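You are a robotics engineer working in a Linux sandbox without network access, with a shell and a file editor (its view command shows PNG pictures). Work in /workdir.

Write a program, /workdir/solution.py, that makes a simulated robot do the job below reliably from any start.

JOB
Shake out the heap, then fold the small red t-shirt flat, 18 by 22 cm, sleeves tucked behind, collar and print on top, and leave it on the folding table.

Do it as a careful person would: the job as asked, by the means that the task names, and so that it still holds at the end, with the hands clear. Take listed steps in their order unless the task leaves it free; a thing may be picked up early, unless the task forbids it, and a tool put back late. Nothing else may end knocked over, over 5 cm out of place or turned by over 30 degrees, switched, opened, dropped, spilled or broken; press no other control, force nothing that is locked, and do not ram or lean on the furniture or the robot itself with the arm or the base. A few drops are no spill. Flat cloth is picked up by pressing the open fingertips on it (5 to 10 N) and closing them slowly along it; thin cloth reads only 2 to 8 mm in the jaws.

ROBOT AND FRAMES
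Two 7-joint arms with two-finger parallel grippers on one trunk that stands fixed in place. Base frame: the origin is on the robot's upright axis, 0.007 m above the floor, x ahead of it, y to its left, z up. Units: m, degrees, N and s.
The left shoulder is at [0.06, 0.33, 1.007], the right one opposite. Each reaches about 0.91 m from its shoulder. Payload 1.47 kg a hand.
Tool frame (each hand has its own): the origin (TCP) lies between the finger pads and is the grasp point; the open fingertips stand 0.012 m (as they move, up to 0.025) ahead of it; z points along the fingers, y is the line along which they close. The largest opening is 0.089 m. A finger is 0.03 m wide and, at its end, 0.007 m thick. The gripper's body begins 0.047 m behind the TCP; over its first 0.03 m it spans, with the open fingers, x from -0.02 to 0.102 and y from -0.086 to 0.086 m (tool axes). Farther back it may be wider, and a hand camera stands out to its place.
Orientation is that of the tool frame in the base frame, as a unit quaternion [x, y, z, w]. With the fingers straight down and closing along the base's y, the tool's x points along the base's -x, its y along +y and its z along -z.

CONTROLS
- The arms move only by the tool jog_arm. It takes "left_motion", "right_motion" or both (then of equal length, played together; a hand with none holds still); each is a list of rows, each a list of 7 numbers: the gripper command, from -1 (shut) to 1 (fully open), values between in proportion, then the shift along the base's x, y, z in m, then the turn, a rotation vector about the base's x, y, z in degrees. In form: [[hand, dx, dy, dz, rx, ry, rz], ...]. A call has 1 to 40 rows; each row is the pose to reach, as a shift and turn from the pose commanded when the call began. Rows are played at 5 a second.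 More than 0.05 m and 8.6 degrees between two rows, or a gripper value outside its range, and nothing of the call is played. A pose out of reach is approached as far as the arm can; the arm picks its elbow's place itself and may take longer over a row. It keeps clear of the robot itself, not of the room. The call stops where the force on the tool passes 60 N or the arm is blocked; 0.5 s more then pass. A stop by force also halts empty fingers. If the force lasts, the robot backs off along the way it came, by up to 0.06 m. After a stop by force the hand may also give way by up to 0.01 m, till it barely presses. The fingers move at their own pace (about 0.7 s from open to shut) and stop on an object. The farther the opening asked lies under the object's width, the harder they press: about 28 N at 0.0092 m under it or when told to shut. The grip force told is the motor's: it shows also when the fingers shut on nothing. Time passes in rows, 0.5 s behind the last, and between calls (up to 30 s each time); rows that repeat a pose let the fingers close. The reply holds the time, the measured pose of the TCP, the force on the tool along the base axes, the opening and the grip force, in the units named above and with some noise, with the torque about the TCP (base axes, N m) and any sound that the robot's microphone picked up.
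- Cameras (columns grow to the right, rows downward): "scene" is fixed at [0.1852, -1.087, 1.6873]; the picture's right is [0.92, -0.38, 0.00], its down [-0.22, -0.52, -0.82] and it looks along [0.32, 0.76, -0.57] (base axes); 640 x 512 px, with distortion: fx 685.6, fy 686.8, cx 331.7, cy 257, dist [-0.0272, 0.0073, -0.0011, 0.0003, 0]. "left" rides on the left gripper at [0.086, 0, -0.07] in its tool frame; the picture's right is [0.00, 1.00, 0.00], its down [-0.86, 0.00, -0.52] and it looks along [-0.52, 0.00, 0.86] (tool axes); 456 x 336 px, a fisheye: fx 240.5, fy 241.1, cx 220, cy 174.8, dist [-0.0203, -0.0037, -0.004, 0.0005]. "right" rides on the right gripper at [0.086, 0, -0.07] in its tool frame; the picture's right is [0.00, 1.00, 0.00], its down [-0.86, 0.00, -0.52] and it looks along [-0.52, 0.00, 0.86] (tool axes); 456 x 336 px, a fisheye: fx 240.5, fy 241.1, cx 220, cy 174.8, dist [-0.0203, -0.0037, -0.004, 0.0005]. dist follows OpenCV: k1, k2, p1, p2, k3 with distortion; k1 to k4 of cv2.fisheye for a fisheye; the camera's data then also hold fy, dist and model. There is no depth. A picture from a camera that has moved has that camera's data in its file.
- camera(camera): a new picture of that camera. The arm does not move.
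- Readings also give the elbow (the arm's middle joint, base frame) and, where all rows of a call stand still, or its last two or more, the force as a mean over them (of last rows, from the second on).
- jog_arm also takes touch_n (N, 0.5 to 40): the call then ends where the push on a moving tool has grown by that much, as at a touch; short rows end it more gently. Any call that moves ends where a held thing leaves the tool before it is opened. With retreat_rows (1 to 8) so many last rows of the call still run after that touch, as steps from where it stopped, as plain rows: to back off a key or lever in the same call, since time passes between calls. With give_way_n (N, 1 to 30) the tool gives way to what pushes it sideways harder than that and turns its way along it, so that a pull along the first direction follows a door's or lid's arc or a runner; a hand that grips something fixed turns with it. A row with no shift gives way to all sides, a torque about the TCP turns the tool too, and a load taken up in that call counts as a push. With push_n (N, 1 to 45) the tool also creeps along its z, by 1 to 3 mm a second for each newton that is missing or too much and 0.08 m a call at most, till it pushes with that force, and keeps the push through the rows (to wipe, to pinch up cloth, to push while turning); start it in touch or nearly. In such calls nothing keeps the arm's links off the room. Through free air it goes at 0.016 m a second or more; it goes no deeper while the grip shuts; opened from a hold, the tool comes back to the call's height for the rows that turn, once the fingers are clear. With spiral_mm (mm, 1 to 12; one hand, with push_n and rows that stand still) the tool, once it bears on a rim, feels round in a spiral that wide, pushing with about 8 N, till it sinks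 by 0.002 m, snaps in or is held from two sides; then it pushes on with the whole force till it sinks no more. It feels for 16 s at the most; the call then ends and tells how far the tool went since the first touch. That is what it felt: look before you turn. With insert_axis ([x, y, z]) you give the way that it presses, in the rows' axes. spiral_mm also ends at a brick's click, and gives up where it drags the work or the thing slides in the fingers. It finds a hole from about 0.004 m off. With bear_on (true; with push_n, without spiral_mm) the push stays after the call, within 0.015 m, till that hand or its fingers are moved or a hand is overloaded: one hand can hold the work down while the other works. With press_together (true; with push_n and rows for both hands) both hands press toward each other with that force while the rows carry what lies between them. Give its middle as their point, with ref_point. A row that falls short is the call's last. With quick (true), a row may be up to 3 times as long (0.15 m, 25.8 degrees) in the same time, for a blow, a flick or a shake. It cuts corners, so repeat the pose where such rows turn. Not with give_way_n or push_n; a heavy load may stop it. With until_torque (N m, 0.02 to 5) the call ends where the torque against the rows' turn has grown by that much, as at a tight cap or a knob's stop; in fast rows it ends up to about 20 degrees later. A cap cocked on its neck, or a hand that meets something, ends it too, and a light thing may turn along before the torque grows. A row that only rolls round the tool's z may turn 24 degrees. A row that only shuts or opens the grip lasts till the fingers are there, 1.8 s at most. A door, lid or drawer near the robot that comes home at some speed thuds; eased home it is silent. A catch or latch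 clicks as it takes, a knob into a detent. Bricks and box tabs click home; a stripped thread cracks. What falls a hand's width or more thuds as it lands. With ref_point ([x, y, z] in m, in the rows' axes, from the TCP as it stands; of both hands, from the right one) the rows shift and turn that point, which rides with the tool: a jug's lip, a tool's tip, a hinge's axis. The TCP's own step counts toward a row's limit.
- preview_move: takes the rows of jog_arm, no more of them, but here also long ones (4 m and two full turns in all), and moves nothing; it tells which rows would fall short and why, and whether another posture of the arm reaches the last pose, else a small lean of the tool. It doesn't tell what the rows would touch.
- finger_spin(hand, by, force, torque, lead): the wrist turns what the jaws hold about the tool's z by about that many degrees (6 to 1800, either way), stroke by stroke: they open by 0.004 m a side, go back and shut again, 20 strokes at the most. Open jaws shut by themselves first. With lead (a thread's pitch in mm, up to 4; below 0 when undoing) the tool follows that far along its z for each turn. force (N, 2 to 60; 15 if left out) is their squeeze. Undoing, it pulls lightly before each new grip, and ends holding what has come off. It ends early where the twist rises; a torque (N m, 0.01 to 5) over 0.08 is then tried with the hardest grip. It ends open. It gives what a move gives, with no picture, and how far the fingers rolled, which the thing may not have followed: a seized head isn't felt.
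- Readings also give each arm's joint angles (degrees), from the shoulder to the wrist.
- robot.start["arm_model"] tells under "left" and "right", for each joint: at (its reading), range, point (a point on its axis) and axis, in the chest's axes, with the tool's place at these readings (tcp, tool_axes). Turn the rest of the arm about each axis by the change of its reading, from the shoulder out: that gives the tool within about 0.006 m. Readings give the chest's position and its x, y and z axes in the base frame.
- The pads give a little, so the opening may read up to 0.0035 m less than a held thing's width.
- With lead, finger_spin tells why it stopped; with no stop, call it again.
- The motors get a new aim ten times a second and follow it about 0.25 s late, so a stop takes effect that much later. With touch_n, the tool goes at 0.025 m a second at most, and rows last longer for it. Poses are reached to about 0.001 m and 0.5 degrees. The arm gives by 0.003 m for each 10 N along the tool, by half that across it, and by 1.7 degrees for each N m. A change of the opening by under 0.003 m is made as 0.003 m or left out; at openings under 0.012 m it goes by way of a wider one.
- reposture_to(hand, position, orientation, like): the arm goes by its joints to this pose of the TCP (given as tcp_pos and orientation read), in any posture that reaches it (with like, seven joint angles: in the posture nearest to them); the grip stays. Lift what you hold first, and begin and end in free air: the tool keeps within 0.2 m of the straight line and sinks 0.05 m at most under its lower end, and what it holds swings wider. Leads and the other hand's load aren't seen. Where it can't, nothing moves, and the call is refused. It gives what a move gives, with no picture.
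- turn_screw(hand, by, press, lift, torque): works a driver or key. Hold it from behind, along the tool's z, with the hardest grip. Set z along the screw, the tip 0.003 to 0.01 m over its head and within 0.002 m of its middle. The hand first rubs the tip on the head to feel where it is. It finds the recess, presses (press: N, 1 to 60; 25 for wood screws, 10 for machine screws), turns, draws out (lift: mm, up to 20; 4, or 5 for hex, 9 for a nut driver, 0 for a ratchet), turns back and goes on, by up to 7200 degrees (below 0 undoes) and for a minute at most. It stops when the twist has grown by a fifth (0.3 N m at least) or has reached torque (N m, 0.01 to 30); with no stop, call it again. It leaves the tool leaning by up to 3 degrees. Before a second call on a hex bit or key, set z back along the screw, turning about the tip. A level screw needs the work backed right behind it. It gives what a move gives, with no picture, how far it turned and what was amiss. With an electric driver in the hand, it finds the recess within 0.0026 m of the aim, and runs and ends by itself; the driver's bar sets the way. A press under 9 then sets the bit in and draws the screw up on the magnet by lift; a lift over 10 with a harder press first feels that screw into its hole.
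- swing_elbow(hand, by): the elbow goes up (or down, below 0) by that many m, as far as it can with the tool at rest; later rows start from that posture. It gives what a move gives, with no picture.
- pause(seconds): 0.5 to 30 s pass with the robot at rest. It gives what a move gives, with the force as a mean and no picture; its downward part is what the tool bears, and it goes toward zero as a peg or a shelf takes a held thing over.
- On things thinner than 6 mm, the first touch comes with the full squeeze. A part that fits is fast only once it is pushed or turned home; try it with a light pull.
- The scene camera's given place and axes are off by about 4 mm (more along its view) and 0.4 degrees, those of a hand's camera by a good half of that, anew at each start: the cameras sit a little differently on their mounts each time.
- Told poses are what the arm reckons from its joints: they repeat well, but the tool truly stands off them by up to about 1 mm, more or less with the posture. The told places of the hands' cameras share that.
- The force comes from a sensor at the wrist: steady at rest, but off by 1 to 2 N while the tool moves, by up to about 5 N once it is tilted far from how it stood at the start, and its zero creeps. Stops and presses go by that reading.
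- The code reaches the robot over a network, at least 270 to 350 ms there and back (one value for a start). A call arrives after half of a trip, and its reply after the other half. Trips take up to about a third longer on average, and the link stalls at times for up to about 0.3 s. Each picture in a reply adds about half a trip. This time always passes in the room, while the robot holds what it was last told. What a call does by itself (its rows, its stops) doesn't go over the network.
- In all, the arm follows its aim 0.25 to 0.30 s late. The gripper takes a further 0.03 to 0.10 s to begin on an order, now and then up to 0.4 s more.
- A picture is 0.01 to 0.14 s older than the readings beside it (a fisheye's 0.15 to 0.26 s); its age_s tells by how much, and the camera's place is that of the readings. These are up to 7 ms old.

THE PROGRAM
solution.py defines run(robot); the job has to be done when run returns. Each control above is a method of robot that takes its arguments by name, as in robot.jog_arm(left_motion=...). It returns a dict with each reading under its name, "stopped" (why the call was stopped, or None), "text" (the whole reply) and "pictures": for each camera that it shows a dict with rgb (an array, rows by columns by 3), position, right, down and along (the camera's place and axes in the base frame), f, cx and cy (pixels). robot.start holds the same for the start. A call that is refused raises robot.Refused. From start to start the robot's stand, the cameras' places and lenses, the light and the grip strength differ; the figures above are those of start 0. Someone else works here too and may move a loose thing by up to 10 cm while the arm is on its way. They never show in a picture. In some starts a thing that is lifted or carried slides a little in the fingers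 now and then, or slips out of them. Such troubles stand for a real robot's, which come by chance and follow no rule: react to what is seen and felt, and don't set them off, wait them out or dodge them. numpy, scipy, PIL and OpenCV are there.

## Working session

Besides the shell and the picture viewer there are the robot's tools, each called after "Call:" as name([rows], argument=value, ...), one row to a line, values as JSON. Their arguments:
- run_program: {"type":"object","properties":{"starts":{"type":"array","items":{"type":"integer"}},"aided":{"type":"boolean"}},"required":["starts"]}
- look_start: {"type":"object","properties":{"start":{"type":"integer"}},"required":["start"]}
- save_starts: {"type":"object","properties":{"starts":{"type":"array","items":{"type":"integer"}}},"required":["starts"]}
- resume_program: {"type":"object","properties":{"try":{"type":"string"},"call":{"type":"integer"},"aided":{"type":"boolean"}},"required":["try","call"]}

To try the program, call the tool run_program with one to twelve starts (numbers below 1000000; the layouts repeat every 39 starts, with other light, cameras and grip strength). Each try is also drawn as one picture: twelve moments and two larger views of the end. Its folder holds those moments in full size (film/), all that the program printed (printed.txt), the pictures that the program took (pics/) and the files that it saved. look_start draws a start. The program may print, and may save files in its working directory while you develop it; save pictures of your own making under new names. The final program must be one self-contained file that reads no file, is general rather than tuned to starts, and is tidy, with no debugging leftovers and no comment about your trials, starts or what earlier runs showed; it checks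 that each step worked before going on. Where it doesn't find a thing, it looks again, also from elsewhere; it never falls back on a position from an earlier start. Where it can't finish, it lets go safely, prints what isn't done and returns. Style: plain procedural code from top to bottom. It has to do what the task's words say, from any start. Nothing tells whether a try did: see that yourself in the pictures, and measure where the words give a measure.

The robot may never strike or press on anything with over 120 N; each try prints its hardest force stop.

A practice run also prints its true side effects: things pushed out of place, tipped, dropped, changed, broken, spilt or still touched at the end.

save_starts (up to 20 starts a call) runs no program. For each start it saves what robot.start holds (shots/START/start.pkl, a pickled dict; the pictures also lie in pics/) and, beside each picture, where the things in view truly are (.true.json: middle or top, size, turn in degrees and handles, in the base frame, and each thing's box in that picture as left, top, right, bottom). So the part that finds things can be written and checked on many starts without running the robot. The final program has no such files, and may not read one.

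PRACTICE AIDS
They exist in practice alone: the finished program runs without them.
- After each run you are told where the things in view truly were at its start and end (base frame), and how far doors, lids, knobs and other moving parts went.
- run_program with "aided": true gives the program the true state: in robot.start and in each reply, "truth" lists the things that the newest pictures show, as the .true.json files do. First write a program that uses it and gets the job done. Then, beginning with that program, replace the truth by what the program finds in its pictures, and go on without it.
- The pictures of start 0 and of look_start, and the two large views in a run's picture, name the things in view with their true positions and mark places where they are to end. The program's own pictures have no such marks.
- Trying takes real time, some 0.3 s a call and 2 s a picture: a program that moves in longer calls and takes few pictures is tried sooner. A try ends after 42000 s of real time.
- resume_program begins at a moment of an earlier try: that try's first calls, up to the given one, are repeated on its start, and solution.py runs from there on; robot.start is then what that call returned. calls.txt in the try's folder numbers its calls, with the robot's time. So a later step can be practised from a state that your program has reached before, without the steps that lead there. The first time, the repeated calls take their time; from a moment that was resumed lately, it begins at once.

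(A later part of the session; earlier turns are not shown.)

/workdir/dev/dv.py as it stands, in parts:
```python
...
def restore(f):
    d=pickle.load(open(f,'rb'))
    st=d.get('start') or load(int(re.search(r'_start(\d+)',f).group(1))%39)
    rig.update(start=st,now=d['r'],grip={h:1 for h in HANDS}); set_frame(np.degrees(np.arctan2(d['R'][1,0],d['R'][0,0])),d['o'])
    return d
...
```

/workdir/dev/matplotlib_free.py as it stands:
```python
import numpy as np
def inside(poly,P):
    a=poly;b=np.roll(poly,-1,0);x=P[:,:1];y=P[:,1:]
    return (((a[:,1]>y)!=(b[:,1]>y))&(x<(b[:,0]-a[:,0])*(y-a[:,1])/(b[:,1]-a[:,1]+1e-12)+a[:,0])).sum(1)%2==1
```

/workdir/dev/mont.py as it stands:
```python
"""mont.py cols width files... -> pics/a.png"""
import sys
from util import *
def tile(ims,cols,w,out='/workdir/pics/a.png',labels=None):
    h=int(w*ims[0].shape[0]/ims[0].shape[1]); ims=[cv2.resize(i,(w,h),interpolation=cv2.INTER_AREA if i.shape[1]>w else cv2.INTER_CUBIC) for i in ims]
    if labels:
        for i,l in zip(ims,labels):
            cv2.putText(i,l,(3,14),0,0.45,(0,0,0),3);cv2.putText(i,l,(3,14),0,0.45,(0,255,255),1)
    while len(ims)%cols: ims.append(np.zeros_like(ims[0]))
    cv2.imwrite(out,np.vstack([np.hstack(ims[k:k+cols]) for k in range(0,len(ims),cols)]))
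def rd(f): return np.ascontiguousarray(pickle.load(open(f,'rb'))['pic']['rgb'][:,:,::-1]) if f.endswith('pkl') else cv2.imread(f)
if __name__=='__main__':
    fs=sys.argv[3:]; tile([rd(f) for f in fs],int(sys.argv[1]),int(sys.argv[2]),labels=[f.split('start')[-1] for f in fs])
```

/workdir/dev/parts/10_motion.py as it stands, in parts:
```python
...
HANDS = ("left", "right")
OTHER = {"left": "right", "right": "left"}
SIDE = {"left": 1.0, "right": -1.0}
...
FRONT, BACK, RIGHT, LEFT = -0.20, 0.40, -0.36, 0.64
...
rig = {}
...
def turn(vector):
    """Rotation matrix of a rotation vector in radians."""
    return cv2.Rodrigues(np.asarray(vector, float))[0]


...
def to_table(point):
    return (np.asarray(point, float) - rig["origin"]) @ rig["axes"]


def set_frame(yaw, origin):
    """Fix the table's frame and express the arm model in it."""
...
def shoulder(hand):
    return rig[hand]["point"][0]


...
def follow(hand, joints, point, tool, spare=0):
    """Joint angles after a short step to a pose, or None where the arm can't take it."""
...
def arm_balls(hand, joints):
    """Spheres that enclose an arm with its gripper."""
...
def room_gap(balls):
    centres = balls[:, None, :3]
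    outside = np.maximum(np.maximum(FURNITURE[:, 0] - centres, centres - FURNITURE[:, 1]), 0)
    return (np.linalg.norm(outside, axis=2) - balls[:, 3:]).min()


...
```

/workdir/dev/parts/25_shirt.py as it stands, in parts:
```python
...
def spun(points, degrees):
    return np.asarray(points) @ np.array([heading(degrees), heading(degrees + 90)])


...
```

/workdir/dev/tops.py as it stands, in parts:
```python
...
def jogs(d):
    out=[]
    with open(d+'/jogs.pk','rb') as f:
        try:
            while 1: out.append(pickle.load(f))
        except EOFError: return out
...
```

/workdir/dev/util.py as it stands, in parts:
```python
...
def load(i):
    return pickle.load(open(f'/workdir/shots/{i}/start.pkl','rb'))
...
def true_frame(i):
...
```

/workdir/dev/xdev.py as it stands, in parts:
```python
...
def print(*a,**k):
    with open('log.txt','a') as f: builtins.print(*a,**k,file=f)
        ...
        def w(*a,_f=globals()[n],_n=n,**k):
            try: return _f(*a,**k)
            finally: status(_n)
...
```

View /workdir/pics/a.png

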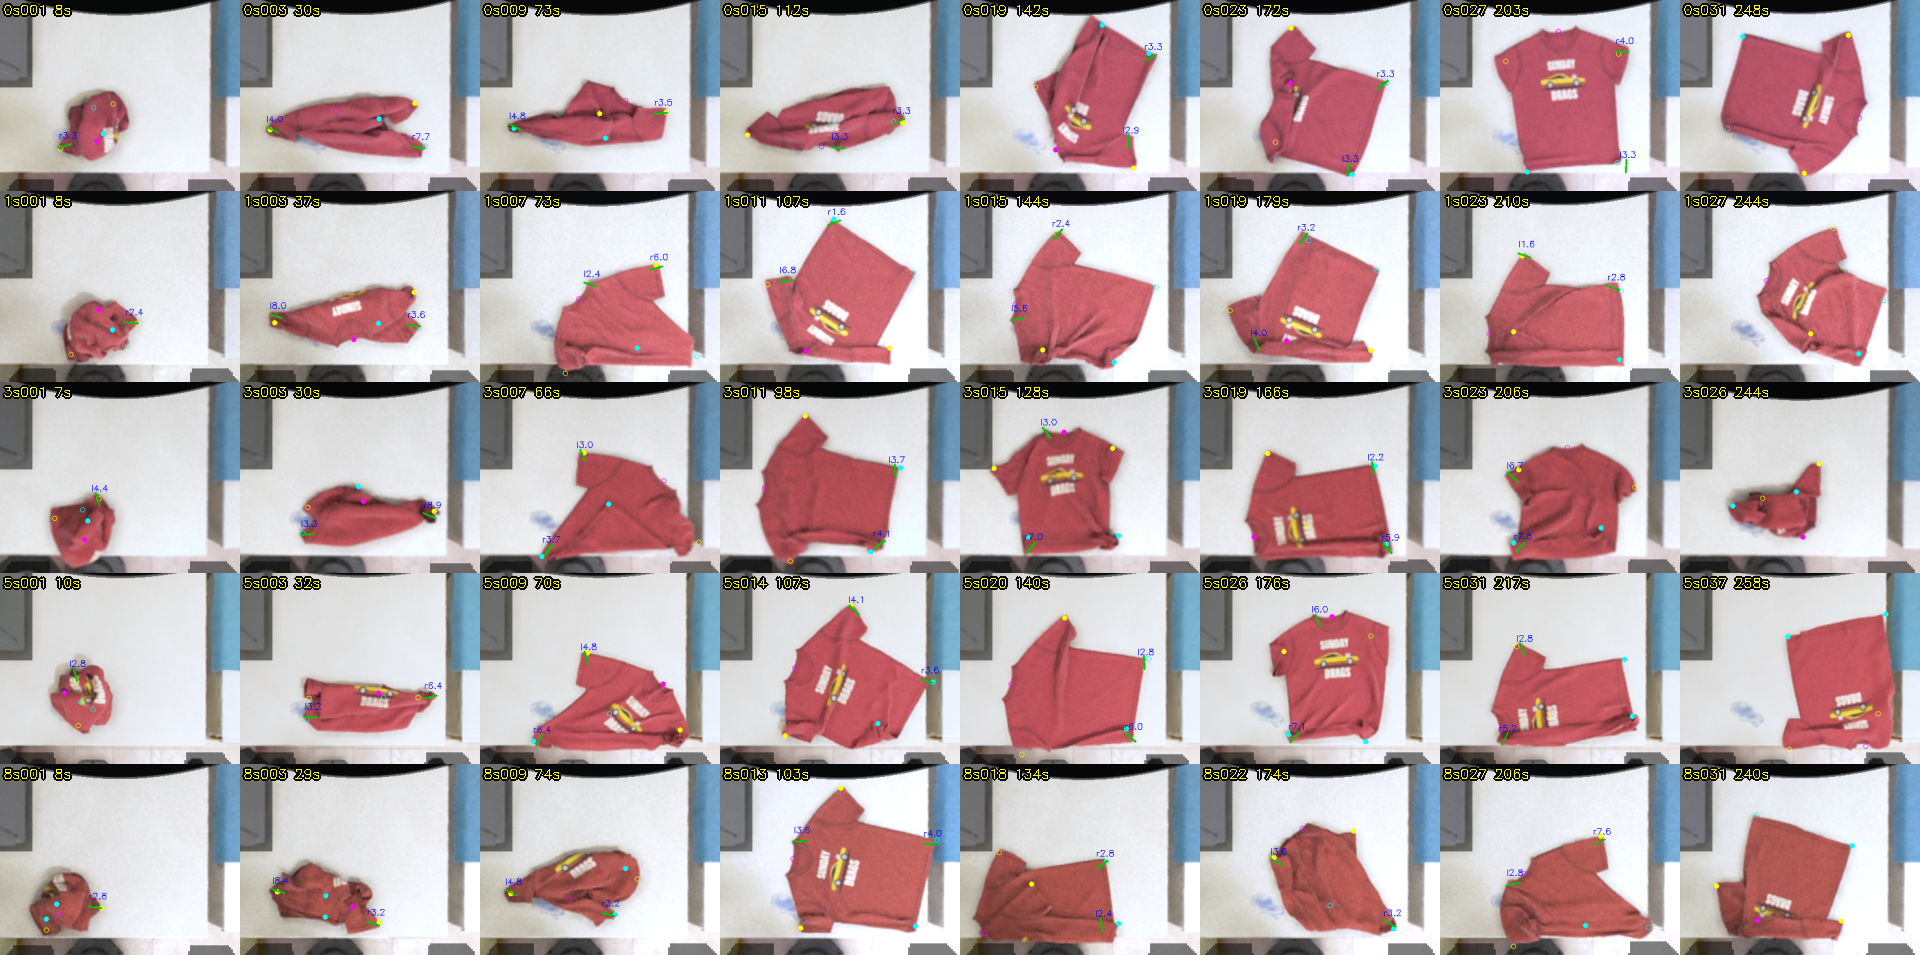

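```bash
cd /workdir/dev; cat util.py; cat dv.py; cat > t15.py <<'E'
from util import *
seen=[]
for i in range(39):
    R,o=true_frame(i); s=load(i); yaw=np.degrees(np.arctan2(R[1,0],R[0,0]))
    P={h:((np.array(s['chest position'])+np.array(s['arm_model'][h]['point'][0])@np.array(s['chest axes']))-o)@R for h in('left','right')}
    seen.append((round(yaw),i,P['left'].round(2).tolist(),P['right'][:2].round(2).tolist()))
for r in sorted(seen): print(*r)
E
python3 t15.py; which gcc cc g++ clang; python3 -c "import numba" ; python3 -c "import mujoco"; python3 tops.py 8 240 016_start9 016_start10 016_start11
```

```text
import pickle,numpy as np,json,cv2,glob,os
def load(i):
    return pickle.load(open(f'/workdir/shots/{i}/start.pkl','rb'))
def things(i):
    th={}
    for c in ['scene','left','right']:
        for t in json.load(open(f'/workdir/shots/{i}/pics/000_{c}.true.json'))['things']: th[t['name']]=t
    return th
def Rz(a): return np.array([[np.cos(a),-np.sin(a),0],[np.sin(a),np.cos(a),0],[0,0,1]])
def true_frame(i):
    th=things(i)
    if 'towel warmer door' in th and 'folding table' not in th:
        d=th['towel warmer door']; v=np.array(d['pivot'])-np.array(d['handles'][0])
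        # in table frame pivot (0.074,0.629), handle (0.034,0.245)
        a=np.arctan2(v[1],v[0])-np.arctan2(0.384,0.040); R=Rz(a)
        return R,np.array(d['handles'][0])-R@np.array([0.034,0.245,0.2])
    if 'folding table' not in th: return None,None
    T=th['folding table']; return Rz(np.radians(T['yaw']+90)),np.array(T['top'])
def project(pic,P):
    P=np.asarray(P,float); d=P-np.asarray(pic['position'])
    x=d@np.asarray(pic['right']);y=d@np.asarray(pic['down']);z=d@np.asarray(pic['along'])
    k=pic['dist']
    if pic['model']=='fisheye':
        r=np.hypot(x,y)+1e-12; t=np.arctan2(r,z); t2=t*t
        td=t*(1+t2*(k[0]+t2*(k[1]+t2*(k[2]+t2*k[3])))); u=x/r*td; v=y/r*td; ok=t<1.15
    else:
        ok=z>0.05; z=np.maximum(z,0.05); x=x/z;y=y/z;r2=x*x+y*y; g=1+r2*(k[0]+r2*(k[1]+r2*k[4]))
        u=x*g+2*k[2]*x*y+k[3]*(r2+2*x*x); v=y*g+k[2]*(r2+2*y*y)+2*k[3]*x*y; ok&=r2<1.2
    return np.stack([np.where(ok,pic['cx']+pic['f']*u,-9),np.where(ok,pic['cy']+pic['fy']*v,-9)],-1)
def ray(pic,uv):
    K=np.array([[pic['f'],0,pic['cx']],[0,pic['fy'],pic['cy']],[0,0,1]])
    uv=np.asarray(uv,float).reshape(-1,1,2)
    n=(cv2.fisheye.undistortPoints if pic['model']=='fisheye' else cv2.undistortPoints)(uv,K,np.asarray(pic['dist'],float)).reshape(-1,2)
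    d=n[:,:1]*np.asarray(pic['right'])+n[:,1:]*np.asarray(pic['down'])+np.asarray(pic['along'])
    return d/np.linalg.norm(d,axis=1,keepdims=True)
"""dev helpers that load the solution's parts"""
import sys,re
from util import *
import util
from mont import tile
for f in sorted(glob.glob('/workdir/dev/parts/*.py')): exec(compile(open(f).read(),f,'exec'))
def restore(f):
    d=pickle.load(open(f,'rb'))
    st=d.get('start') or load(int(re.search(r'_start(\d+)',f).group(1))%39)
    rig.update(start=st,now=d['r'],grip={h:1 for h in HANDS}); set_frame(np.degrees(np.arctan2(d['R'][1,0],d['R'][0,0])),d['o'])
    return d
def view_of(f):
    d=restore(f); v=top_view(f.split('_')[-1][:-4],d['pic']); v['truth']=d.get('truth'); v['tag']=d.get('tag'); return v
def px(p): return int(round((MAP_Y[-1]-p[1])/CELL)),int(round((MAP_X[-1]-p[0])/CELL))
def draw(v,mask=None,truth=True):
    im=np.clip(np.exp(v['tone'])*215,0,255)[...,::-1]; im=255*(im/255)**0.8; im[~v['seen']]*=0.5
    im=np.ascontiguousarray(im[::-1,::-1].astype(np.uint8))
    if mask is not None: cv2.drawContours(im,cv2.findContours(np.ascontiguousarray(mask[::-1,::-1]).astype(np.uint8),0,1)[0],-1,(0,255,0),1)
    if truth and v.get('truth'):
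        for k,p in enumerate([*v['truth']['own_corners'],v['truth']['neck']]): cv2.circle(im,px(p),4,[(255,255,0),(255,255,0),(0,255,255),(0,255,255),(255,0,255)][k],-1 if p[2]>0.004 else 1)
    return im
def crop(im): return im[40:335,170:540]
if __name__=='__main__':
    ims=[];fs=sys.argv[3:]
    for f in fs:
        v=view_of(f); ims.append(crop(draw(v,shirt_cells(v))))
    tile(ims,int(sys.argv[1]),int(sys.argv[2]),labels=[f.split('start')[-1][:-4] for f in fs])
-49 2 [-0.91, 0.12, 0.16] [-0.41, -0.31]
-49 11 [-0.88, 0.04, 0.16] [-0.39, -0.39]
-49 17 [-0.9, 0.05, 0.15] [-0.4, -0.39]
-43 20 [-0.8, 0.39, 0.15] [-0.36, -0.09]
-43 29 [-0.82, 0.39, 0.16] [-0.37, -0.09]
-39 7 [-0.81, 0.4, 0.15] [-0.39, -0.12]
-7 9 [-0.64, 0.45, 0.15] [-0.56, -0.21]
-6 14 [-0.63, 0.45, 0.16] [-0.56, -0.21]
-5 8 [-0.62, 0.45, 0.15] [-0.56, -0.21]
-5 19 [-0.6, 0.45, 0.15] [-0.54, -0.21]
-5 28 [-0.6, 0.45, 0.16] [-0.54, -0.21]
-4 4 [-0.58, 0.45, 0.16] [-0.54, -0.2]
-4 26 [-0.59, 0.45, 0.16] [-0.55, -0.21]
-3 1 [-0.58, 0.44, 0.16] [-0.54, -0.22]
-3 35 [-0.59, 0.46, 0.16] [-0.55, -0.2]
-3 38 [-0.59, 0.46, 0.16] [-0.56, -0.2]
-2 30 [-0.59, 0.47, 0.15] [-0.57, -0.19]
-1 0 [-0.58, 0.44, 0.16] [-0.57, -0.22]
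-1 21 [-0.58, 0.45, 0.16] [-0.57, -0.21]
0 12 [-0.57, 0.47, 0.15] [-0.57, -0.19]
0 34 [-0.57, 0.43, 0.14] [-0.57, -0.23]
1 25 [-0.57, 0.44, 0.15] [-0.58, -0.22]
1 37 [-0.56, 0.44, 0.15] [-0.57, -0.22]
2 15 [-0.56, 0.43, 0.15] [-0.58, -0.23]
40 5 [-0.39, 0.34, 0.15] [-0.82, -0.16]
44 10 [-0.38, 0.3, 0.15] [-0.83, -0.18]
47 22 [-0.35, 0.3, 0.15] [-0.83, -0.15]
47 23 [-0.36, 0.29, 0.15] [-0.84, -0.16]
47 31 [-0.36, 0.31, 0.15] [-0.84, -0.14]
47 32 [-0.36, 0.29, 0.15] [-0.85, -0.16]
48 13 [-0.36, 0.29, 0.15] [-0.85, -0.15]
48 27 [-0.36, 0.29, 0.16] [-0.85, -0.15]
49 6 [-0.37, 0.27, 0.15] [-0.87, -0.16]
49 18 [-0.35, 0.3, 0.15] [-0.85, -0.13]
49 33 [-0.33, 0.27, 0.16] [-0.83, -0.16]
50 24 [-0.33, 0.28, 0.16] [-0.83, -0.15]
51 36 [-0.32, 0.28, 0.16] [-0.84, -0.14]
52 3 [-0.35, 0.26, 0.16] [-0.87, -0.14]
52 16 [-0.34, 0.29, 0.15] [-0.86, -0.11]which: no gcc in (/usr/local/sbin:/usr/local/bin:/usr/sbin:/usr/bin:/sbin:/bin)
which: no cc in (/usr/local/sbin:/usr/local/bin:/usr/sbin:/usr/bin:/sbin:/bin)
which: no g++ in (/usr/local/sbin:/usr/local/bin:/usr/sbin:/usr/bin:/sbin:/bin)
which: no clang in (/usr/local/sbin:/usr/local/bin:/usr/sbin:/usr/bin:/sbin:/bin)
Traceback (most recent call last):
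  File "<string>", line 1, in <module>
    import numba
ModuleNotFoundError: No module named 'numba'
```

View /workdir/pics/a.png

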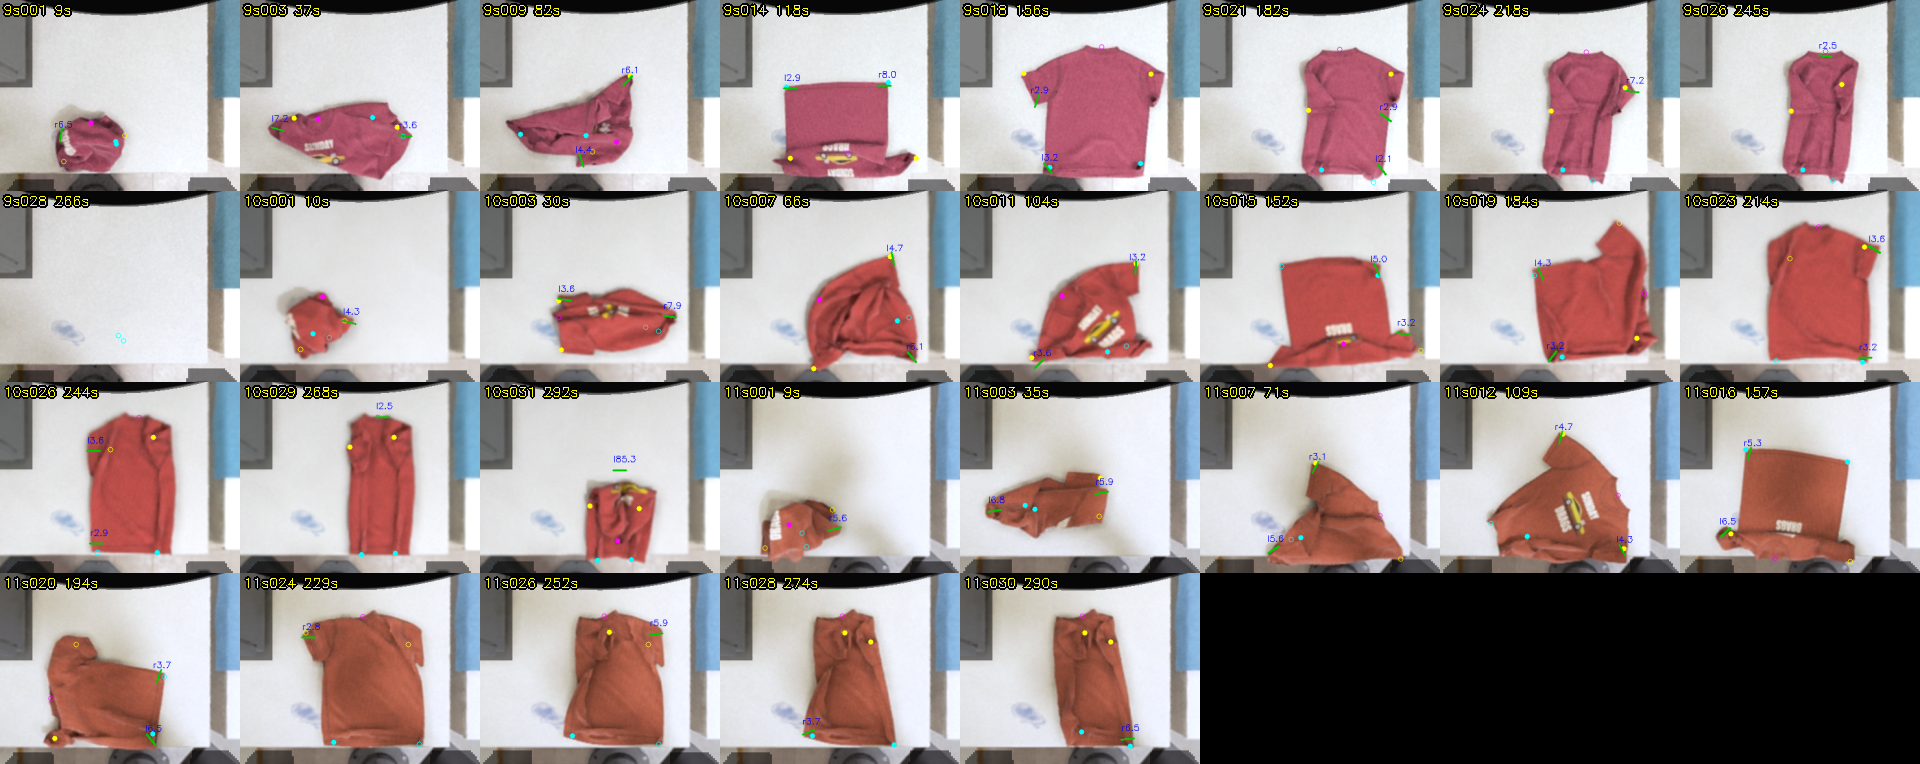

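```bash
python3 -c "import mujoco; print(mujoco.__version__)"; python3 --version; pip list 2>/dev/null | head -60; nproc; free -g | head -2
```

```text
3.10.0
Python 3.13.15
2
               total        used        free      shared  buff/cache   available
Mem:               3           0           3           0           0           3
```

```bash
cd /workdir/runs; tail -32 016_start9/log.txt | cut -c1-260; ls 016_start9 | head -5; ls 016_start9/film
```

```text
196s/2020 pinch l[-0.185, -0.262, 0.029]w2.1 r[-0.024, -0.274, 0.027]w2.9
   ease 1.000 ((-142 42) (-127 0))
203s/2157 let_go l[-0.174, -0.138, 0.148]w27.9 r[-0.011, -0.148, 0.148]w27.6
  STOPPED stopped in row 6 (left hand): the arm was blocked; the commanded pose is now the measured one
  > the left forearm leant on something, up to 159 N
   HINDERED was stopped trying to look at the table (arms [-0.083, -0.2, 0.193])
  STOPPED stopped in row 8 (left hand): the arm was blocked; the commanded pose is now the measured one
  > the left forearm leant on something, up to 102 N
   HINDERED was stopped trying to look at the table (left room [-0.303, 0.198, 0.151])
  STOPPED stopped in row 7 (left hand): the arm was blocked; the commanded pose is now the measured one
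  > the left forearm leant on something, up to 123 N
   HINDERED was stopped trying to look at the table (left room [-0.321, 0.12, 0.264])
  STOPPED stopped in row 8 (left hand): the arm was blocked (forearm on something outside); the commanded pose is now the measured one
  > the left forearm leant on something, up to 169 N
   HINDERED was stopped trying to look at the table (left room [-0.282, 0.165, 0.304])
  > the left forearm leant on something, up to 102 N
== s024 218s 0.57
   lie [-0.227, -0.105] 353.474
   excess {1:() -1:(0.072)}
   carry {right:([0.052, -0.292] [0.013, 0.115])} True
234s/2357 pinch r[0.056, -0.295, 0.029]w7.2
   ease 1.000 ((-97 0))
240s/2436 let_go r[0.07, -0.152, 0.142]w27.2
== s026 245s 0.52
   lie [-0.227, -0.105] 353.474
   excess {1:() -1:()}
   carry {right:([0.16, -0.149] [-0.368, 0.042])} True
255s/2481 pinch r[0.166, -0.149, 0.029]w2.5
   ease 0.250 ((-97 15))
262s/2553 let_go r[-0.234, -0.104, 0.152]w27.9
== s028 266s 0.26
GONE
calls.txt
film
film.png
jogs.pk
log.txt
00_0s.png
01_23s.png
02_44s.png
03_63s.png
04_79s.png
05_104s.png
06_113s.png
07_136s.png
08_162s.png
09_199s.png
10_234s.png
11_266s.png
```

```bash
cd /workdir/dev; cat > t16.py <<'E'
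from tops import *
d='../runs/'+sys.argv[1]; restore(sorted(glob.glob(d+'/s*top*'))[0]); h=sys.argv[2]
for a,kw,b in jogs(d):
    if float(sys.argv[3])<b['t']<float(sys.argv[4]) and h+'_motion' in kw:
        q=np.array(b[h+'_joint angles']); B=arm_balls(h,q)
        # predicted
        p=np.array(a[h+'_joint angles']); P=to_table(a[h+'_tcp_pos']); M=rig['axes'].T@Rotation.from_quat(a[h+'_orientation']).as_matrix()
        n=int(re.search(r'row (\d+)',b['stopped']).group(1)) if b['stopped'] else 99
        for r in kw[h+'_motion'][:n]:
            if p is not None: p=follow(h,p,P+np.array(r[1:4])@rig['axes'],turn(np.radians(r[4:])@rig['axes'])@M)
        print(b['t'],len(kw[h+'_motion']),q.round(),'pred',None if p is None else p.round(),to_table(b[h+'_tcp_pos']).round(2),'elb',to_table(b[h+'_elbow']).round(2),'gap %.3f'%room_gap(B),bool(b['stopped']))
E
python3 t16.py 016_start9 left 175 222; grep -l "leant" ../runs/01[2-6]*/log.txt; grep -h "^  >" ../runs/016*/log.txt | cut -c1-70 | sed 's/[0-9.]\+/N/g' | sort | uniq -c
```

```text
176.2 5 [ 65.  50.  13.  47. -50.  86.  31.] pred [ 65.  49.  13.  48. -51.  86.  31.] [-0.19 -0.1   0.15] elb [-0.51  0.22  0.3 ] gap 0.088 False
179.8 7 [ 22. -15.  -4. 111.  -1.  84.   1.] pred [ 20. -15.  -2. 111.  -0.  84.   0.] [-0.24  0.37  0.24] elb [-0.66  0.46  0.45] gap 0.010 False
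187.6 13 [ 56.  49.  14.  62. -27.  30.  22.] pred [ 56.  49.  14.  62. -26.  30.  21.] [-0.19 -0.24  0.12] elb [-0.48  0.25  0.3 ] gap 0.088 False
191.4 4 [ 59.  59.  12.  56. -28.  25.  24.] pred [ 59.  59.  11.  57. -28.  25.  23.] [-0.19 -0.26  0.05] elb [-0.47  0.22  0.26] gap 0.065 False
195.8 11 [ 59.  61.  10.  56. -28.  23.  24.] pred [ 59.  59.  10.  57. -27.  25.  23.] [-0.18 -0.26  0.03] elb [-0.47  0.22  0.25] gap 0.049 False
198.8 10 [ 46.  46.  12.  93. -28. -13.  27.] pred [ 46.  45.  12.  93. -28. -13.  27.] [-0.18 -0.17  0.03] elb [-0.45  0.28  0.32] gap 0.030 False
202.7 5 [ 28.  34.  32.  98. -30.   0.  23.] pred [ 27.  34.  33.  98. -32.   0.  25.] [-0.17 -0.14  0.15] elb [-0.46  0.35  0.37] gap 0.088 False
205.6 8 [-81.  20. 134. 128. -24.  51.  29.] pred [-25. -39.  36. 125.  28.  83. -19.] [-0.28  0.14  0.16] elb [-0.6   0.51  0.44] gap -0.020 True
208.3 10 [-79.  20. 133. 120. -20.  53.  21.] pred [  9. -29.  14. 125.   9.  79.  -3.] [-0.26  0.12  0.21] elb [-0.59  0.51  0.44] gap -0.017 True
211.0 10 [-76.  21. 133. 115. -22.  55.  23.] pred [-13. -32.  37. 120.  25.  75. -13.] [-0.25  0.11  0.26] elb [-0.59  0.51  0.44] gap -0.017 True
213.9 9 [-76.  23. 136. 119. -24.  66.  23.] pred [-17. -39.  33. 122.  20.  92. -22.] [-0.31  0.13  0.22] elb [-0.59  0.52  0.43] gap -0.021 True
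216.8 3 [-68.  23. 140. 111. -14.  86.  13.] pred [-63.  22. 136. 110. -15.  86.  14.] [-0.41  0.13  0.24] elb [-0.59  0.51  0.44] gap 0.002 False
../runs/016_start9/log.txt
      5   > the left forearm leant on something, up to N N
```

View /workdir/runs/016_start9/film/09_199s.png

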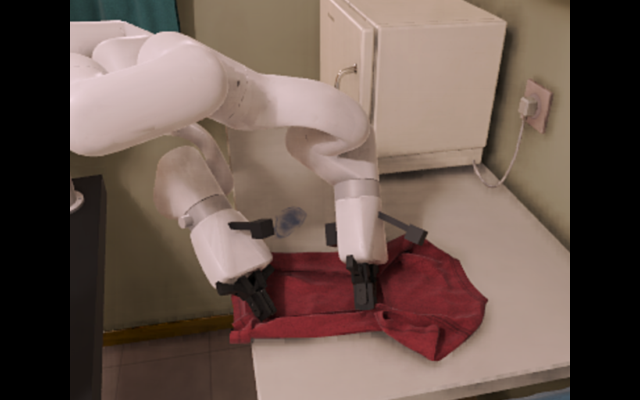

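```bash
cd /workdir/dev; cat > t17.py <<'E'
from tops import *
D=[]
for d in sorted(glob.glob('../runs/01[2346]_start*')):
    if not os.path.exists(d+'/jogs.pk'): continue
    restore(sorted(glob.glob(d+'/s*top*'))[0])
    for a,kw,b in jogs(d):
      for h in HANDS:
        if h+'_motion' not in kw or 'push_n' in kw or 'touch_n' in kw: continue
        q=np.array(b[h+'_joint angles']); p=np.array(a[h+'_joint angles']); P=to_table(a[h+'_tcp_pos']); M=rig['axes'].T@Rotation.from_quat(a[h+'_orientation']).as_matrix()
        n=int(re.search(r'row (\d+)',b['stopped']).group(1)) if b['stopped'] else 99
        rows=[(P,M)]+[(P+np.array(r[1:4])@rig['axes'],turn(np.radians(r[4:])@rig['axes'])@M) for r in kw[h+'_motion'][:n]]
        D.append(dict(d=d[8:],t=b['t'],h=h,arm=dict(rig[h]),p=p,q=q,rows=rows))
pickle.dump(D,open('/tmp/jogs.pk','wb')); print(len(D)); E=[]
for x in D:
    h=x['h']; rig[h]=x['arm']; p=x['p']; worst=0
    for P,M in x['rows'][1:]:
        if p is not None: p=follow(h,p,P,M)
    e=np.abs(p-x['q']).max() if p is not None else 999; E.append(e)
    if e>14: print(x['d'],x['t'],h,len(x['rows']),x['p'].round().astype(int),'->',x['q'].round().astype(int),'pred',None if p is None else p.round().astype(int)[:4])
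print(np.percentile(E,[50,90,99]))
E
python3 t17.py
```

```text
Traceback (most recent call last):
  File "/workdir/dev/t17.py", line 5, in <module>
    restore(sorted(glob.glob(d+'/s*top*'))[0])
            ~~~~~~~~~~~~~~~~~~~~~~~~~~~~~~^^^
IndexError: list index out of range
```

```bash
cd /workdir/dev; sed -i "s|if not os.path.exists(d+'/jogs.pk'): continue|if not os.path.exists(d+'/jogs.pk') or not glob.glob(d+'/s*top*'): continue|" t17.py; python3 t17.py | tail -60
```

```text
1324
016_start10 257.1 left 11 [-157  -32  134   97   26   61   12] -> [-153  -64  130   50    9   90   43] pred [-148  -70  114   51]
016_start10 263.2 left 7 [-147  -54  125   54    8   85   48] -> [-86  -2 109  61 -21 108  59] pred [-75  -9  87  61]
016_start10 271.5 left 9 [-117   -1  142   61  -23  108   60] -> [-148  -44  129   77   18   48   31] pred [-30  41  44  74]
016_start11 186.9 left 11 [ -2  26  60  75 -42  32 -14] -> [  9  42  41  91 -54  25  -2] pred [-98 -47 130  90]
016_start11 242.8 right 15 [-14  48  17  68 -28  58  58] -> [-88  40  65 125  23   8  -6] pred [-84  35  62 123]
016_start3 195.3 right 11 [ -4  26  65  76 -45  35 -14] -> [  7  43  45  92 -57  28  -3] pred [-103  -40  140   93]
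016_start4 165.0 left 15 [  57   29   -5   90 -104   -2  114] -> [  5 -31   9 124   5  86  -5] pred [ -9 -33  19 125]
016_start6 244.4 left 8 [-50  13  27 107  46  51 -92] -> [-91 -17  80  60   4 107  41] pred [-60   6  82  58]
016_start9 205.6 left 7 [ 28  34  32  98 -30   0  23] -> [-81  20 134 128 -24  51  29] pred [-25 -39  36 125]
016_start9 208.3 left 9 [-81  20 134 128 -24  51  29] -> [-79  20 133 120 -20  53  21] pred [  9 -29  14 125]
016_start9 211.0 left 8 [-79  20 133 120 -20  53  21] -> [-76  21 133 115 -22  55  23] pred [-13 -32  37 120]
016_start9 213.9 left 9 [-76  21 133 115 -22  55  23] -> [-76  23 136 119 -24  66  23] pred [-17 -39  33 122]
[ 1.02884551  3.59719382 12.06634967]
```

```bash
cd /workdir/dev; cat > t18.py <<'E'
from tops import *
D=pickle.load(open('/tmp/jogs.pk','rb')); F=[]
for x in D:
    h=x['h']; rig[h]=x['arm']; Q=[x['p']]
    for P,M in x['rows'][1:]:
        p=follow(h,Q[-1],P,M)
        if p is None: break
        Q.append(p)
    Q=np.array(Q); e=np.abs(Q[-1]-x['q']).max()
    S=np.vstack([np.linspace(a,b,6) for a,b in zip(Q,Q[1:])]) if len(Q)>1 else Q
    F.append((e,(abs(S[:,2])-1.2*abs(S[:,1])).max(),abs(np.diff(Q[:,2])).max(initial=0),abs(Q[:,2]).max()))
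F=np.array(F); np.set_printoptions(suppress=True)
print(F[F[:,0]>9].round())
for lo,hi in((-99,0),(0,10),(10,20),(20,30),(30,40),(40,60),(60,200)):
    m=(F[:,1]>lo)&(F[:,1]<=hi); print(lo,hi,m.sum(),np.percentile(F[m,0],[50,90,100]).round() if m.any() else '')
E
python3 t18.py
```

```text
[[ 13.  32.   8.  34.]
 [ 16.  95.   3. 134.]
 [ 11.  53.   4. 130.]
 [ 22.  77.  10. 125.]
 [118. 141.  34. 142.]
 [ 11.  67.   5. 133.]
 [ 11.  59.  16.  59.]
 [119.  90.  45. 135.]
 [ 14.  26.   8.  62.]
 [ 10.  10.   5.  12.]
 [ 12.  50.  13.  55.]
 [ 10.  42.  10.  46.]
 [ 10.  49.  12.  54.]
 [  9.  18.  16.  60.]
 [110. 142.  83. 148.]
 [ 14.  46.  28.  49.]
 [ 12.  57.  20.  67.]
 [ 31.  76.  37.  84.]
 [  9.  36.  11.  38.]
 [  9.  41.   9.  42.]
 [ 98.  73.  28.  75.]
 [ 12.   1.   2.   3.]
 [118. 121.  71. 134.]
 [ 96. 118.  37. 133.]
 [103. 117.  41. 133.]]
-99 0 497 [1. 2. 7.]
0 10 276 [ 1.  3. 12.]
10 20 256 [1. 3. 9.]
20 30 145 [ 1.  5. 14.]
30 40 61 [ 2.  5. 13.]
40 60 64 [ 4. 10. 14.]
60 200 25 [  8. 114. 119.]
```

```bash
cd /workdir/dev; cat mont.py; cat > t19.py <<'E'
from tops import *
ims=[];lab=[]
for r,ns in(('0',(6,12)),('8',(6,)),('9',(6,)),('7',(6,)),('4',(6,))):
    for n in ns:
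        f=glob.glob(f'../runs/016_start{r}/s{n:03d}*')[0]; d=restore(f); ims.append(d['pic']['rgb'][...,::-1].copy()); lab.append(f[-26:])
tile(ims,3,480,labels=lab)
E
python3 t19.py; grep -A7 -m1 "pair" ../runs/016_start0/log.txt | cut -c1-150
```

```text
"""mont.py cols width files... -> pics/a.png"""
import sys
from util import *
def tile(ims,cols,w,out='/workdir/pics/a.png',labels=None):
    h=int(w*ims[0].shape[0]/ims[0].shape[1]); ims=[cv2.resize(i,(w,h),interpolation=cv2.INTER_AREA if i.shape[1]>w else cv2.INTER_CUBIC) for i in ims]
    if labels:
        for i,l in zip(ims,labels):
            cv2.putText(i,l,(3,14),0,0.45,(0,0,0),3);cv2.putText(i,l,(3,14),0,0.45,(0,255,255),1)
    while len(ims)%cols: ims.append(np.zeros_like(ims[0]))
    cv2.imwrite(out,np.vstack([np.hstack(ims[k:k+cols]) for k in range(0,len(ims),cols)]))
def rd(f): return np.ascontiguousarray(pickle.load(open(f,'rb'))['pic']['rgb'][:,:,::-1]) if f.endswith('pkl') else cv2.imread(f)
if __name__=='__main__':
    fs=sys.argv[3:]; tile([rd(f) for f in fs],int(sys.argv[1]),int(sys.argv[2]),labels=[f.split('start')[-1] for f in fs])
   pair -1.697 [-0.061, 0.198] [-0.118, -0.25] None
45s/401 pinch l[-0.062, 0.198, 0.026]w4.0 r[-0.117, -0.251, 0.028]w7.7
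50s/478 stretch l[-0.111, 0.198, 0.423]w4.0 r[-0.112, -0.316, 0.424]w3.3
53s/518 stretch l[-0.11, 0.2, 0.424]w4.0 r[-0.113, -0.319, 0.425]w3.3
   HINDERED did not get the shirt onto the table (left room [0.04, 0.157, 0.208])
61s/627 let_go l[-0.159, 0.198, 0.159]w27.9 r[-0.159, -0.317, 0.037]w3.3
70s/710 let_go r[-0.07, 0.18, 0.165]w27.9
== s009 73s 0.39
```

View /workdir/pics/a.png

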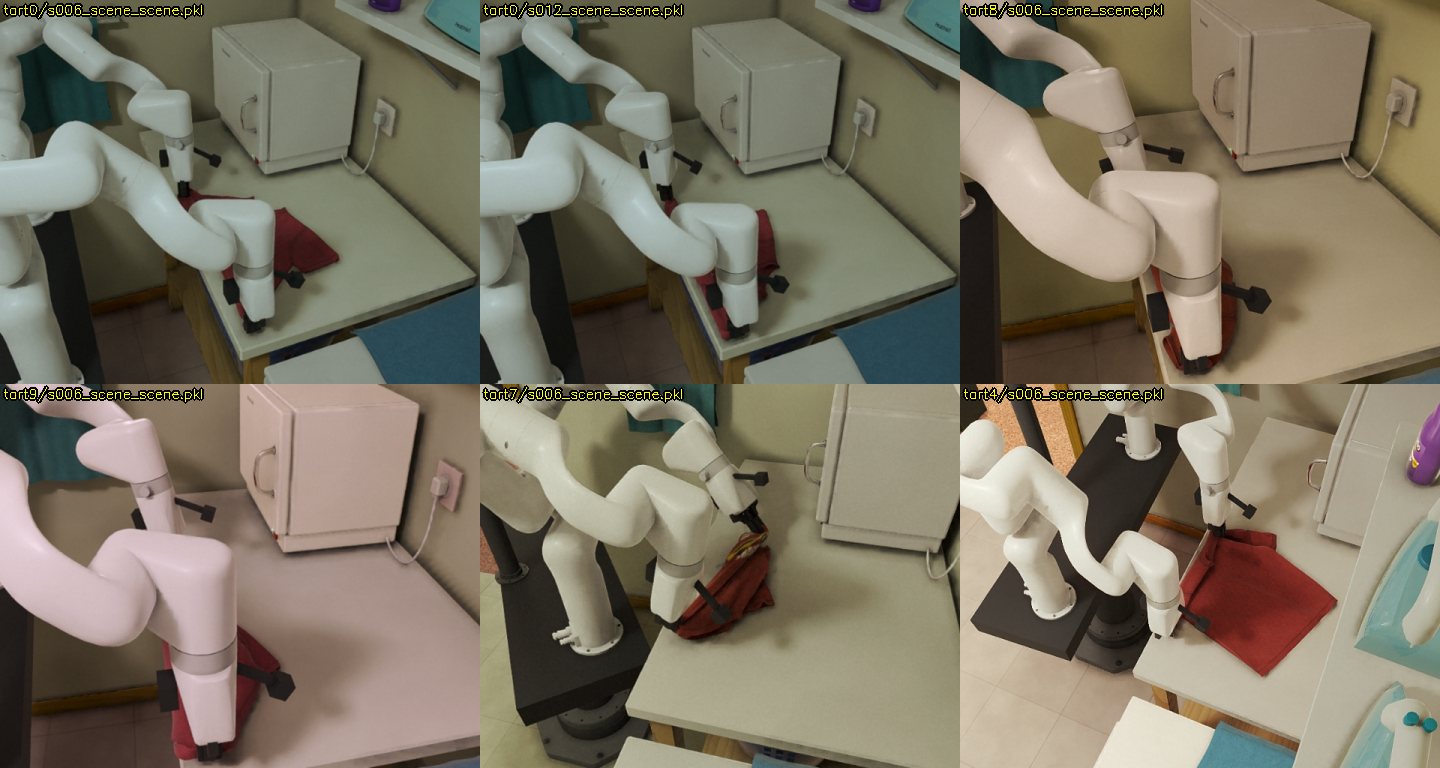

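```bash
cd /workdir/dev; cp -r parts parts_v2; cat world.py; cat fake.py | head -70
```

```text
"""fake robot with an origami shirt, for logic + kinematics tests"""
from fake import *
from matplotlib_free import inside
from scipy import ndimage
HALF=np.array([(0,-0.42),(0.155,-0.42),(0.152,-0.173),(0.196,-0.187),(0.246,-0.105),(0.15,-0.042),(0.048,0),(0.028,-0.014),(0,-0.017)])
POLY=np.vstack([HALF,HALF[-2:0:-1]*[-1,1]])
G=np.stack(np.meshgrid(np.arange(-.25,.25,.002),np.arange(-.43,.01,.002)),-1).reshape(-1,2); G=G[inside(POLY,G)]
def un(v): return v/np.linalg.norm(v)
def ac(v): return np.array([-v[1],v[0]])
class World(Fake):
    def __init__(s,i,seed=0):
        super().__init__(i); s.R,s.o=true_frame(i); s.rng=np.random.default_rng(seed+i); s.held={}; s.high=False; s.rays={}
        s.U=G*s.rng.uniform(.97,1.03); s.X=s.U.copy(); s.up=np.ones(len(G),bool); s.lay=np.zeros(len(G))
        for k in range(4):
            a=s.rng.uniform(0,7); s.fold(s.X.mean(0)+0.03*np.array([np.cos(a),np.sin(a)]),np.array([np.cos(a),np.sin(a)]))
        s.X+=[-0.19-s.X[:,0].min(),0.0-s.X[:,1].mean()]
    def flat(s,c,ang,up):
        d=np.array([np.cos(ang),np.sin(ang)]); s.X=c+np.outer(s.U[:,1]+0.21,d)-np.outer(s.U[:,0],ac(d))*(1 if up else -1); s.up[:]=up; s.lay[:]=0
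    def fold(s,p,n,top=True):
        d=(s.X-p)@n; m=d>0; s.X[m]-=2*np.outer(d[m],n); s.up[m]^=True; s.lay[m]=(2*s.lay.max()+1 if top else 2*s.lay.min()-1)-s.lay[m]
    def tcp(s,h): return (np.array(s.r[h+'_tcp_pos'])-s.o)@s.R
    def jog_arm(s,**k):
        if 'touch_n' in k and len(s.held)==2 and s.tcp('left')[2]>0.2:
            g=np.linalg.norm(s.U[s.held['left']]-s.U[s.held['right']])
            n=1+sum(np.linalg.norm(np.array(s.r['left_tcp_pos'])+a[1:4]-s.r['right_tcp_pos']-b[1:4])<g for a,b in zip(k['left_motion'],k['right_motion'])); cut=n<len(k['left_motion'])
            k['left_motion']=k['left_motion'][:n];k['right_motion']=k['right_motion'][:n]; r=super().jog_arm(**k)
            if cut: r['stopped']='as was asked'
            return r
        before={h:s.tcp(h) for h in('left','right')}
        r=super().jog_arm(**k)
        for h in('left','right'):
            if h+'_motion' in k and k[h+'_motion'][-1][0]<-0.99 and h not in s.held:
                d=np.linalg.norm(s.X-s.tcp(h)[:2],axis=1); s.held[h]=np.argmin(np.maximum(d,0.004)-1e-6*s.lay)
        s.high|=any(s.tcp(h)[2]>0.3 for h in s.held)
        if len(s.held)==2 and s.tcp('left')[2]<0.1<before['left'][2]: s.dir=before['left'][:2]+np.array(k['left_motion'][-5][1:4])@s.R[:,:2]-s.tcp('left')[:2]
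        opened=[h for h in s.held if r[h+'_gripper_width']>0.01]
        if len(opened)==1<len(s.held): del s.held[opened[0]]; opened=[]
        if s.held and (opened or (s.high and all(s.tcp(h)[2]<0.1 for h in s.held))):
            P=[(before[h] if opened else s.tcp(h))[:2] for h in s.held]; tw=np.sign(before[list(s.held)[0]][1]-P[0][1]+1e-9); I=list(s.held.values()); U=s.U-s.U[I[0]]
            if not s.high:
                p=s.X[I].mean(0); q=np.mean(P,0)
                if np.linalg.norm(q-p)<0.012 or getattr(s,'laid',0): pass
                elif (q-p)@(p-s.X.mean(0))>0: s.X+=q-p
                else: s.fold((p+q)/2,un(p-q))
            elif len(I)==2:
                e=un(U[I[1]]); E=un(P[1]-P[0]); sg=np.sign(U.mean(0)@ac(e)); SG=np.sign(ac(E)@s.dir)
                s.X=P[0]+np.outer(U@e,E)+np.outer(U@ac(e),ac(E))*sg*SG; s.up[:]=sg*SG>0; s.lay[:]=0; s.fold(P[0]-0.022*SG*ac(E),-SG*ac(E),s.rng.random()<.5)
            else:
                e=un(U.mean(0)); s.X=P[0]+tw*(np.outer(U@e,[0,1])+np.outer(U@ac(e),[-1,0])); s.up[:]=True; s.lay[:]=0
                for n in([1,-.25*tw],[-1,-.25*tw])*3: s.fold(P[0]-[0,0.06*tw],un(np.array(n)),s.rng.random()<.5)
            s.laid=not opened; s.held={} if opened else s.held; s.high=False
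        return r
    def camera(s,camera):
        p=dict(s.start['pictures'][camera])
        if camera not in s.rays:
            H,W=p['rgb'].shape[:2]; s.rays[camera]=ray({**p,'right':[1,0,0],'down':[0,1,0],'along':[0,0,1]},np.stack(np.meshgrid(np.arange(W),np.arange(H)),-1)).reshape(H,W,3)
        if camera!='scene':
            M=Rot.from_quat(s.r[camera+'_orientation']).as_matrix(); p.update(position=s.r[camera+'_tcp_pos']+M@[0.086,0,-0.07],right=M[:,1],down=M@un(np.array([-.86,0,-.52])),along=M@un(np.array([-.52,0,.86])))
        D=s.rays[camera]@np.array([p['right'],p['down'],p['along']])@s.R; e=(p['position']-s.o)@s.R; Q=e[:2]+D[...,:2]*(-e[2]/np.minimum(D[...,2:],-1e-3))
        col=np.tile(np.array([150,40,45],np.uint8),(len(G),1)); u,v=np.abs(G[:,0]),-G[:,1]
        col[s.up&(u<.044)&((abs(v-.09)<.014)|(abs(v-.175)<.014))]=(215,215,205); col[s.up&(u<.066)&(abs(v-.138)<.011)]=(200,170,30)
        im=np.full((600,700,3),180,np.uint8); o=np.argsort(s.lay,kind='stable'); ij=((s.X[o]+[.5,.7])/.002)
        J=(ij[:,None]+[(.25,.25),(.75,.25),(.25,.75),(.75,.75)]).astype(int).reshape(-1,2); im[J[:,0],J[:,1]]=np.repeat(col[o],4,0)
        p['rgb']=cv2.remap(im,((Q[...,1]+.7)/.002).astype('f4'),((Q[...,0]+.5)/.002).astype('f4'),1,borderValue=(180,180,180))
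        K=[np.argmin(np.linalg.norm(G-q,axis=1)) for q in((-.155,-.42),(.155,-.42),(.246,-.105),(-.246,-.105),(0,0))]; B=np.c_[s.X[K],np.zeros(5)]@s.R.T+s.o
        return {'text':'','pictures':{camera:p},'truth':[dict(name='shirt',own_corners=B[:4],neck=B[4],lies_open=round((im[...,0]!=180).sum()/len(G)*0.9,2))]}
if __name__=='__main__':
    for i in sys.argv[1:]:
        d=f'/tmp/fake/w_start{i}'; os.system(f'rm -rf {d}; mkdir -p {d}'); os.chdir(d)
        sp=importlib.util.spec_from_file_location('sol','/workdir/solution.py');m=importlib.util.module_from_spec(sp);sp.loader.exec_module(m)
        try: m.run(World(int(i)%39,int(i)//39))
        except Exception:
            import traceback; print('start',i,traceback.format_exc()[-500:])
"""kinematic stand-in for the robot, for dry runs"""
import sys,importlib.util,copy
from util import *
import kin
from scipy.spatial.transform import Rotation as Rot
class Fake:
    class Refused(Exception): pass
    def __init__(s,i):
        s.start=load(i); s.r={k:v for k,v in s.start.items() if k not in('pictures','arm_model')}; s.r['text']=''; s.r['truth']=list(things(i).values()); s.z=true_frame(i)[1][2]
    def preview_move(s,**k): return dict(s.r)
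    def reposture_to(s,hand,position,orientation,like):
        s.r.update({hand+'_tcp_pos':position,hand+'_orientation':orientation,hand+'_joint angles':np.round(like,1).tolist(),'stopped':None}); return dict(s.r)
    def pause(s,**k): return dict(s.r)
    def camera(s,camera): return {**s.r,'pictures':{camera:s.start['pictures'][camera]}}
    def jog_arm(s,left_motion=None,right_motion=None,quick=False,touch_n=None,**k):
        s.r['stopped']=None
        for h,rows in(('left',left_motion),('right',right_motion)):
            if rows is None: continue
            assert 1<=len(rows)<=40
            p0=np.array(s.r[h+'_tcp_pos']);M0=Rot.from_quat(s.r[h+'_orientation']);q=s.r[h+'_joint angles'];lp,lM=p0,M0
            for row in rows:
                p=p0+row[1:4];M=Rot.from_rotvec(row[4:],degrees=True)*M0
                assert np.linalg.norm(p-lp)<=0.05*(3 if quick else 1),np.linalg.norm(p-lp)
                assert np.degrees((M*lM.inv()).magnitude())<=8.6*(3 if quick else 1)
                if touch_n and p[2]<s.z+0.025: s.r['stopped']='the force on the tool changed by as much as was asked';p,M=lp,lM;break
                q=kin.track(s.start['arm_model'][h],np.array(q)*[1,1,.98,1,1,1,1],p,M.as_matrix(),1);lp,lM=p,M
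            s.r.update({h+'_tcp_pos':p.tolist(),h+'_orientation':M.as_quat().tolist(),h+'_joint angles':np.round(q,1).tolist(),h+'_gripper_width':max(0.003,(row[0]+1)*0.0445)});n=len(rows)
        s.r['t']=round(s.r['t']+0.85+0.2*n,1)
        return dict(s.r)
if __name__=='__main__':
    os.makedirs('/tmp/fake',exist_ok=True);os.chdir('/tmp/fake')
    for i in sys.argv[1:]:
        sp=importlib.util.spec_from_file_location('sol','/workdir/solution.py');m=importlib.util.module_from_spec(sp);sp.loader.exec_module(m)
        print('=== start',i)
        try: m.run(Fake(int(i)))
        except RuntimeError as e:
            import traceback; print('FAIL',e,[f.lineno for f in traceback.extract_tb(e.__traceback__)],traceback.extract_tb(e.__traceback__)[-2].line)
```

```bash
cd /workdir/dev; cat > t20.py <<'E'
from dv import *
def setup(i):
    R,o=true_frame(i); s=load(i); rig.update(start=s,now=s,grip={h:1 for h in HANDS}); set_frame(np.degrees(np.arctan2(R[1,0],R[0,0])),o)
    rig['near']=min(HANDS,key=lambda h:np.linalg.norm(shoulder(h)[:2]-[0,-0.05])); rig.update(far=OTHER[rig['near']],luck=np.random.default_rng(0),setbacks=0)
def awk(hems,angle):
    side=SIDE[rig['far']]*np.sign(np.cos(np.radians(angle+rig['yaw'])))
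    M=np.array([(0.39,0.078),(0.0,0.078),(0.006,0.149),(0.39,-0.078),(0,-0.078),(0.006,-0.149),(0.31,0.238),(0.31,-0.238),(-0.03,0.09),(-0.03,-0.09)])*[1,side]
    P=hems[:,None]+spun(M,angle); inset=np.array([.02]*6+[-0.015]*2+[0.02]*2)
    far=np.linalg.norm(P[:,:3]-shoulder(rig['far'])[:2],axis=-1); near=np.linalg.norm(P[:,2:8]-shoulder(rig['near'])[:2],axis=-1)
    T=dict(front=FRONT+inset-P[...,0],right=RIGHT+inset-P[...,1],back=P[...,0]-0.33,warm=0.085-np.linalg.norm(np.maximum([0.05,0.205]-P[:,:8],0),axis=-1),far=far-[0.82,0.85,0.86],near=near-0.83,close=0.2-near)
    return {k:v.max(1) for k,v in T.items()}
if __name__=='__main__':
  H=np.array(list(itertools.product(np.arange(-0.2,0.35,0.01),np.arange(-0.36,0.4,0.01))))
  for i in (0,9,15,5,6,3,36,20,7,2,11):
    setup(i); out=[]
    for a in range(-180,180,10):
        T=awk(H,a); w=np.max(list(T.values()),0); k=w.argmin()
        if w[k]<0.02: out.append(f"{a}:{-w[k]*1000:.0f}")
    print(i,round(rig['yaw']),' '.join(out))
E
python3 t20.py
```

```text
0 -1 -180:-16 -170:-13 -160:-3 -150:-7 -140:-8 -130:-17 -120:-16 -110:-18 -100:-13 80:-9
9 -7 -150:-17 -140:-5 -130:-9 -120:-16 70:-18 80:-9
15 2 -180:-10 -170:-8 -160:-5 -150:-11 -140:-15 -130:-19 -100:-16 30:-18 80:-16
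5 40 -100:-14 -90:-10 -80:0 -70:-18 80:-6 90:-3 100:-11 110:-15
6 49 -90:-3 -80:-8 90:-13 100:-13
3 52 -90:-8 -80:-16 90:-15 100:-18
36 51 -100:-7 -90:8 -80:4 80:-6 90:-0 100:-3
20 -43 
7 -39 
2 -49 
11 -49 80:-16 90:-19
```

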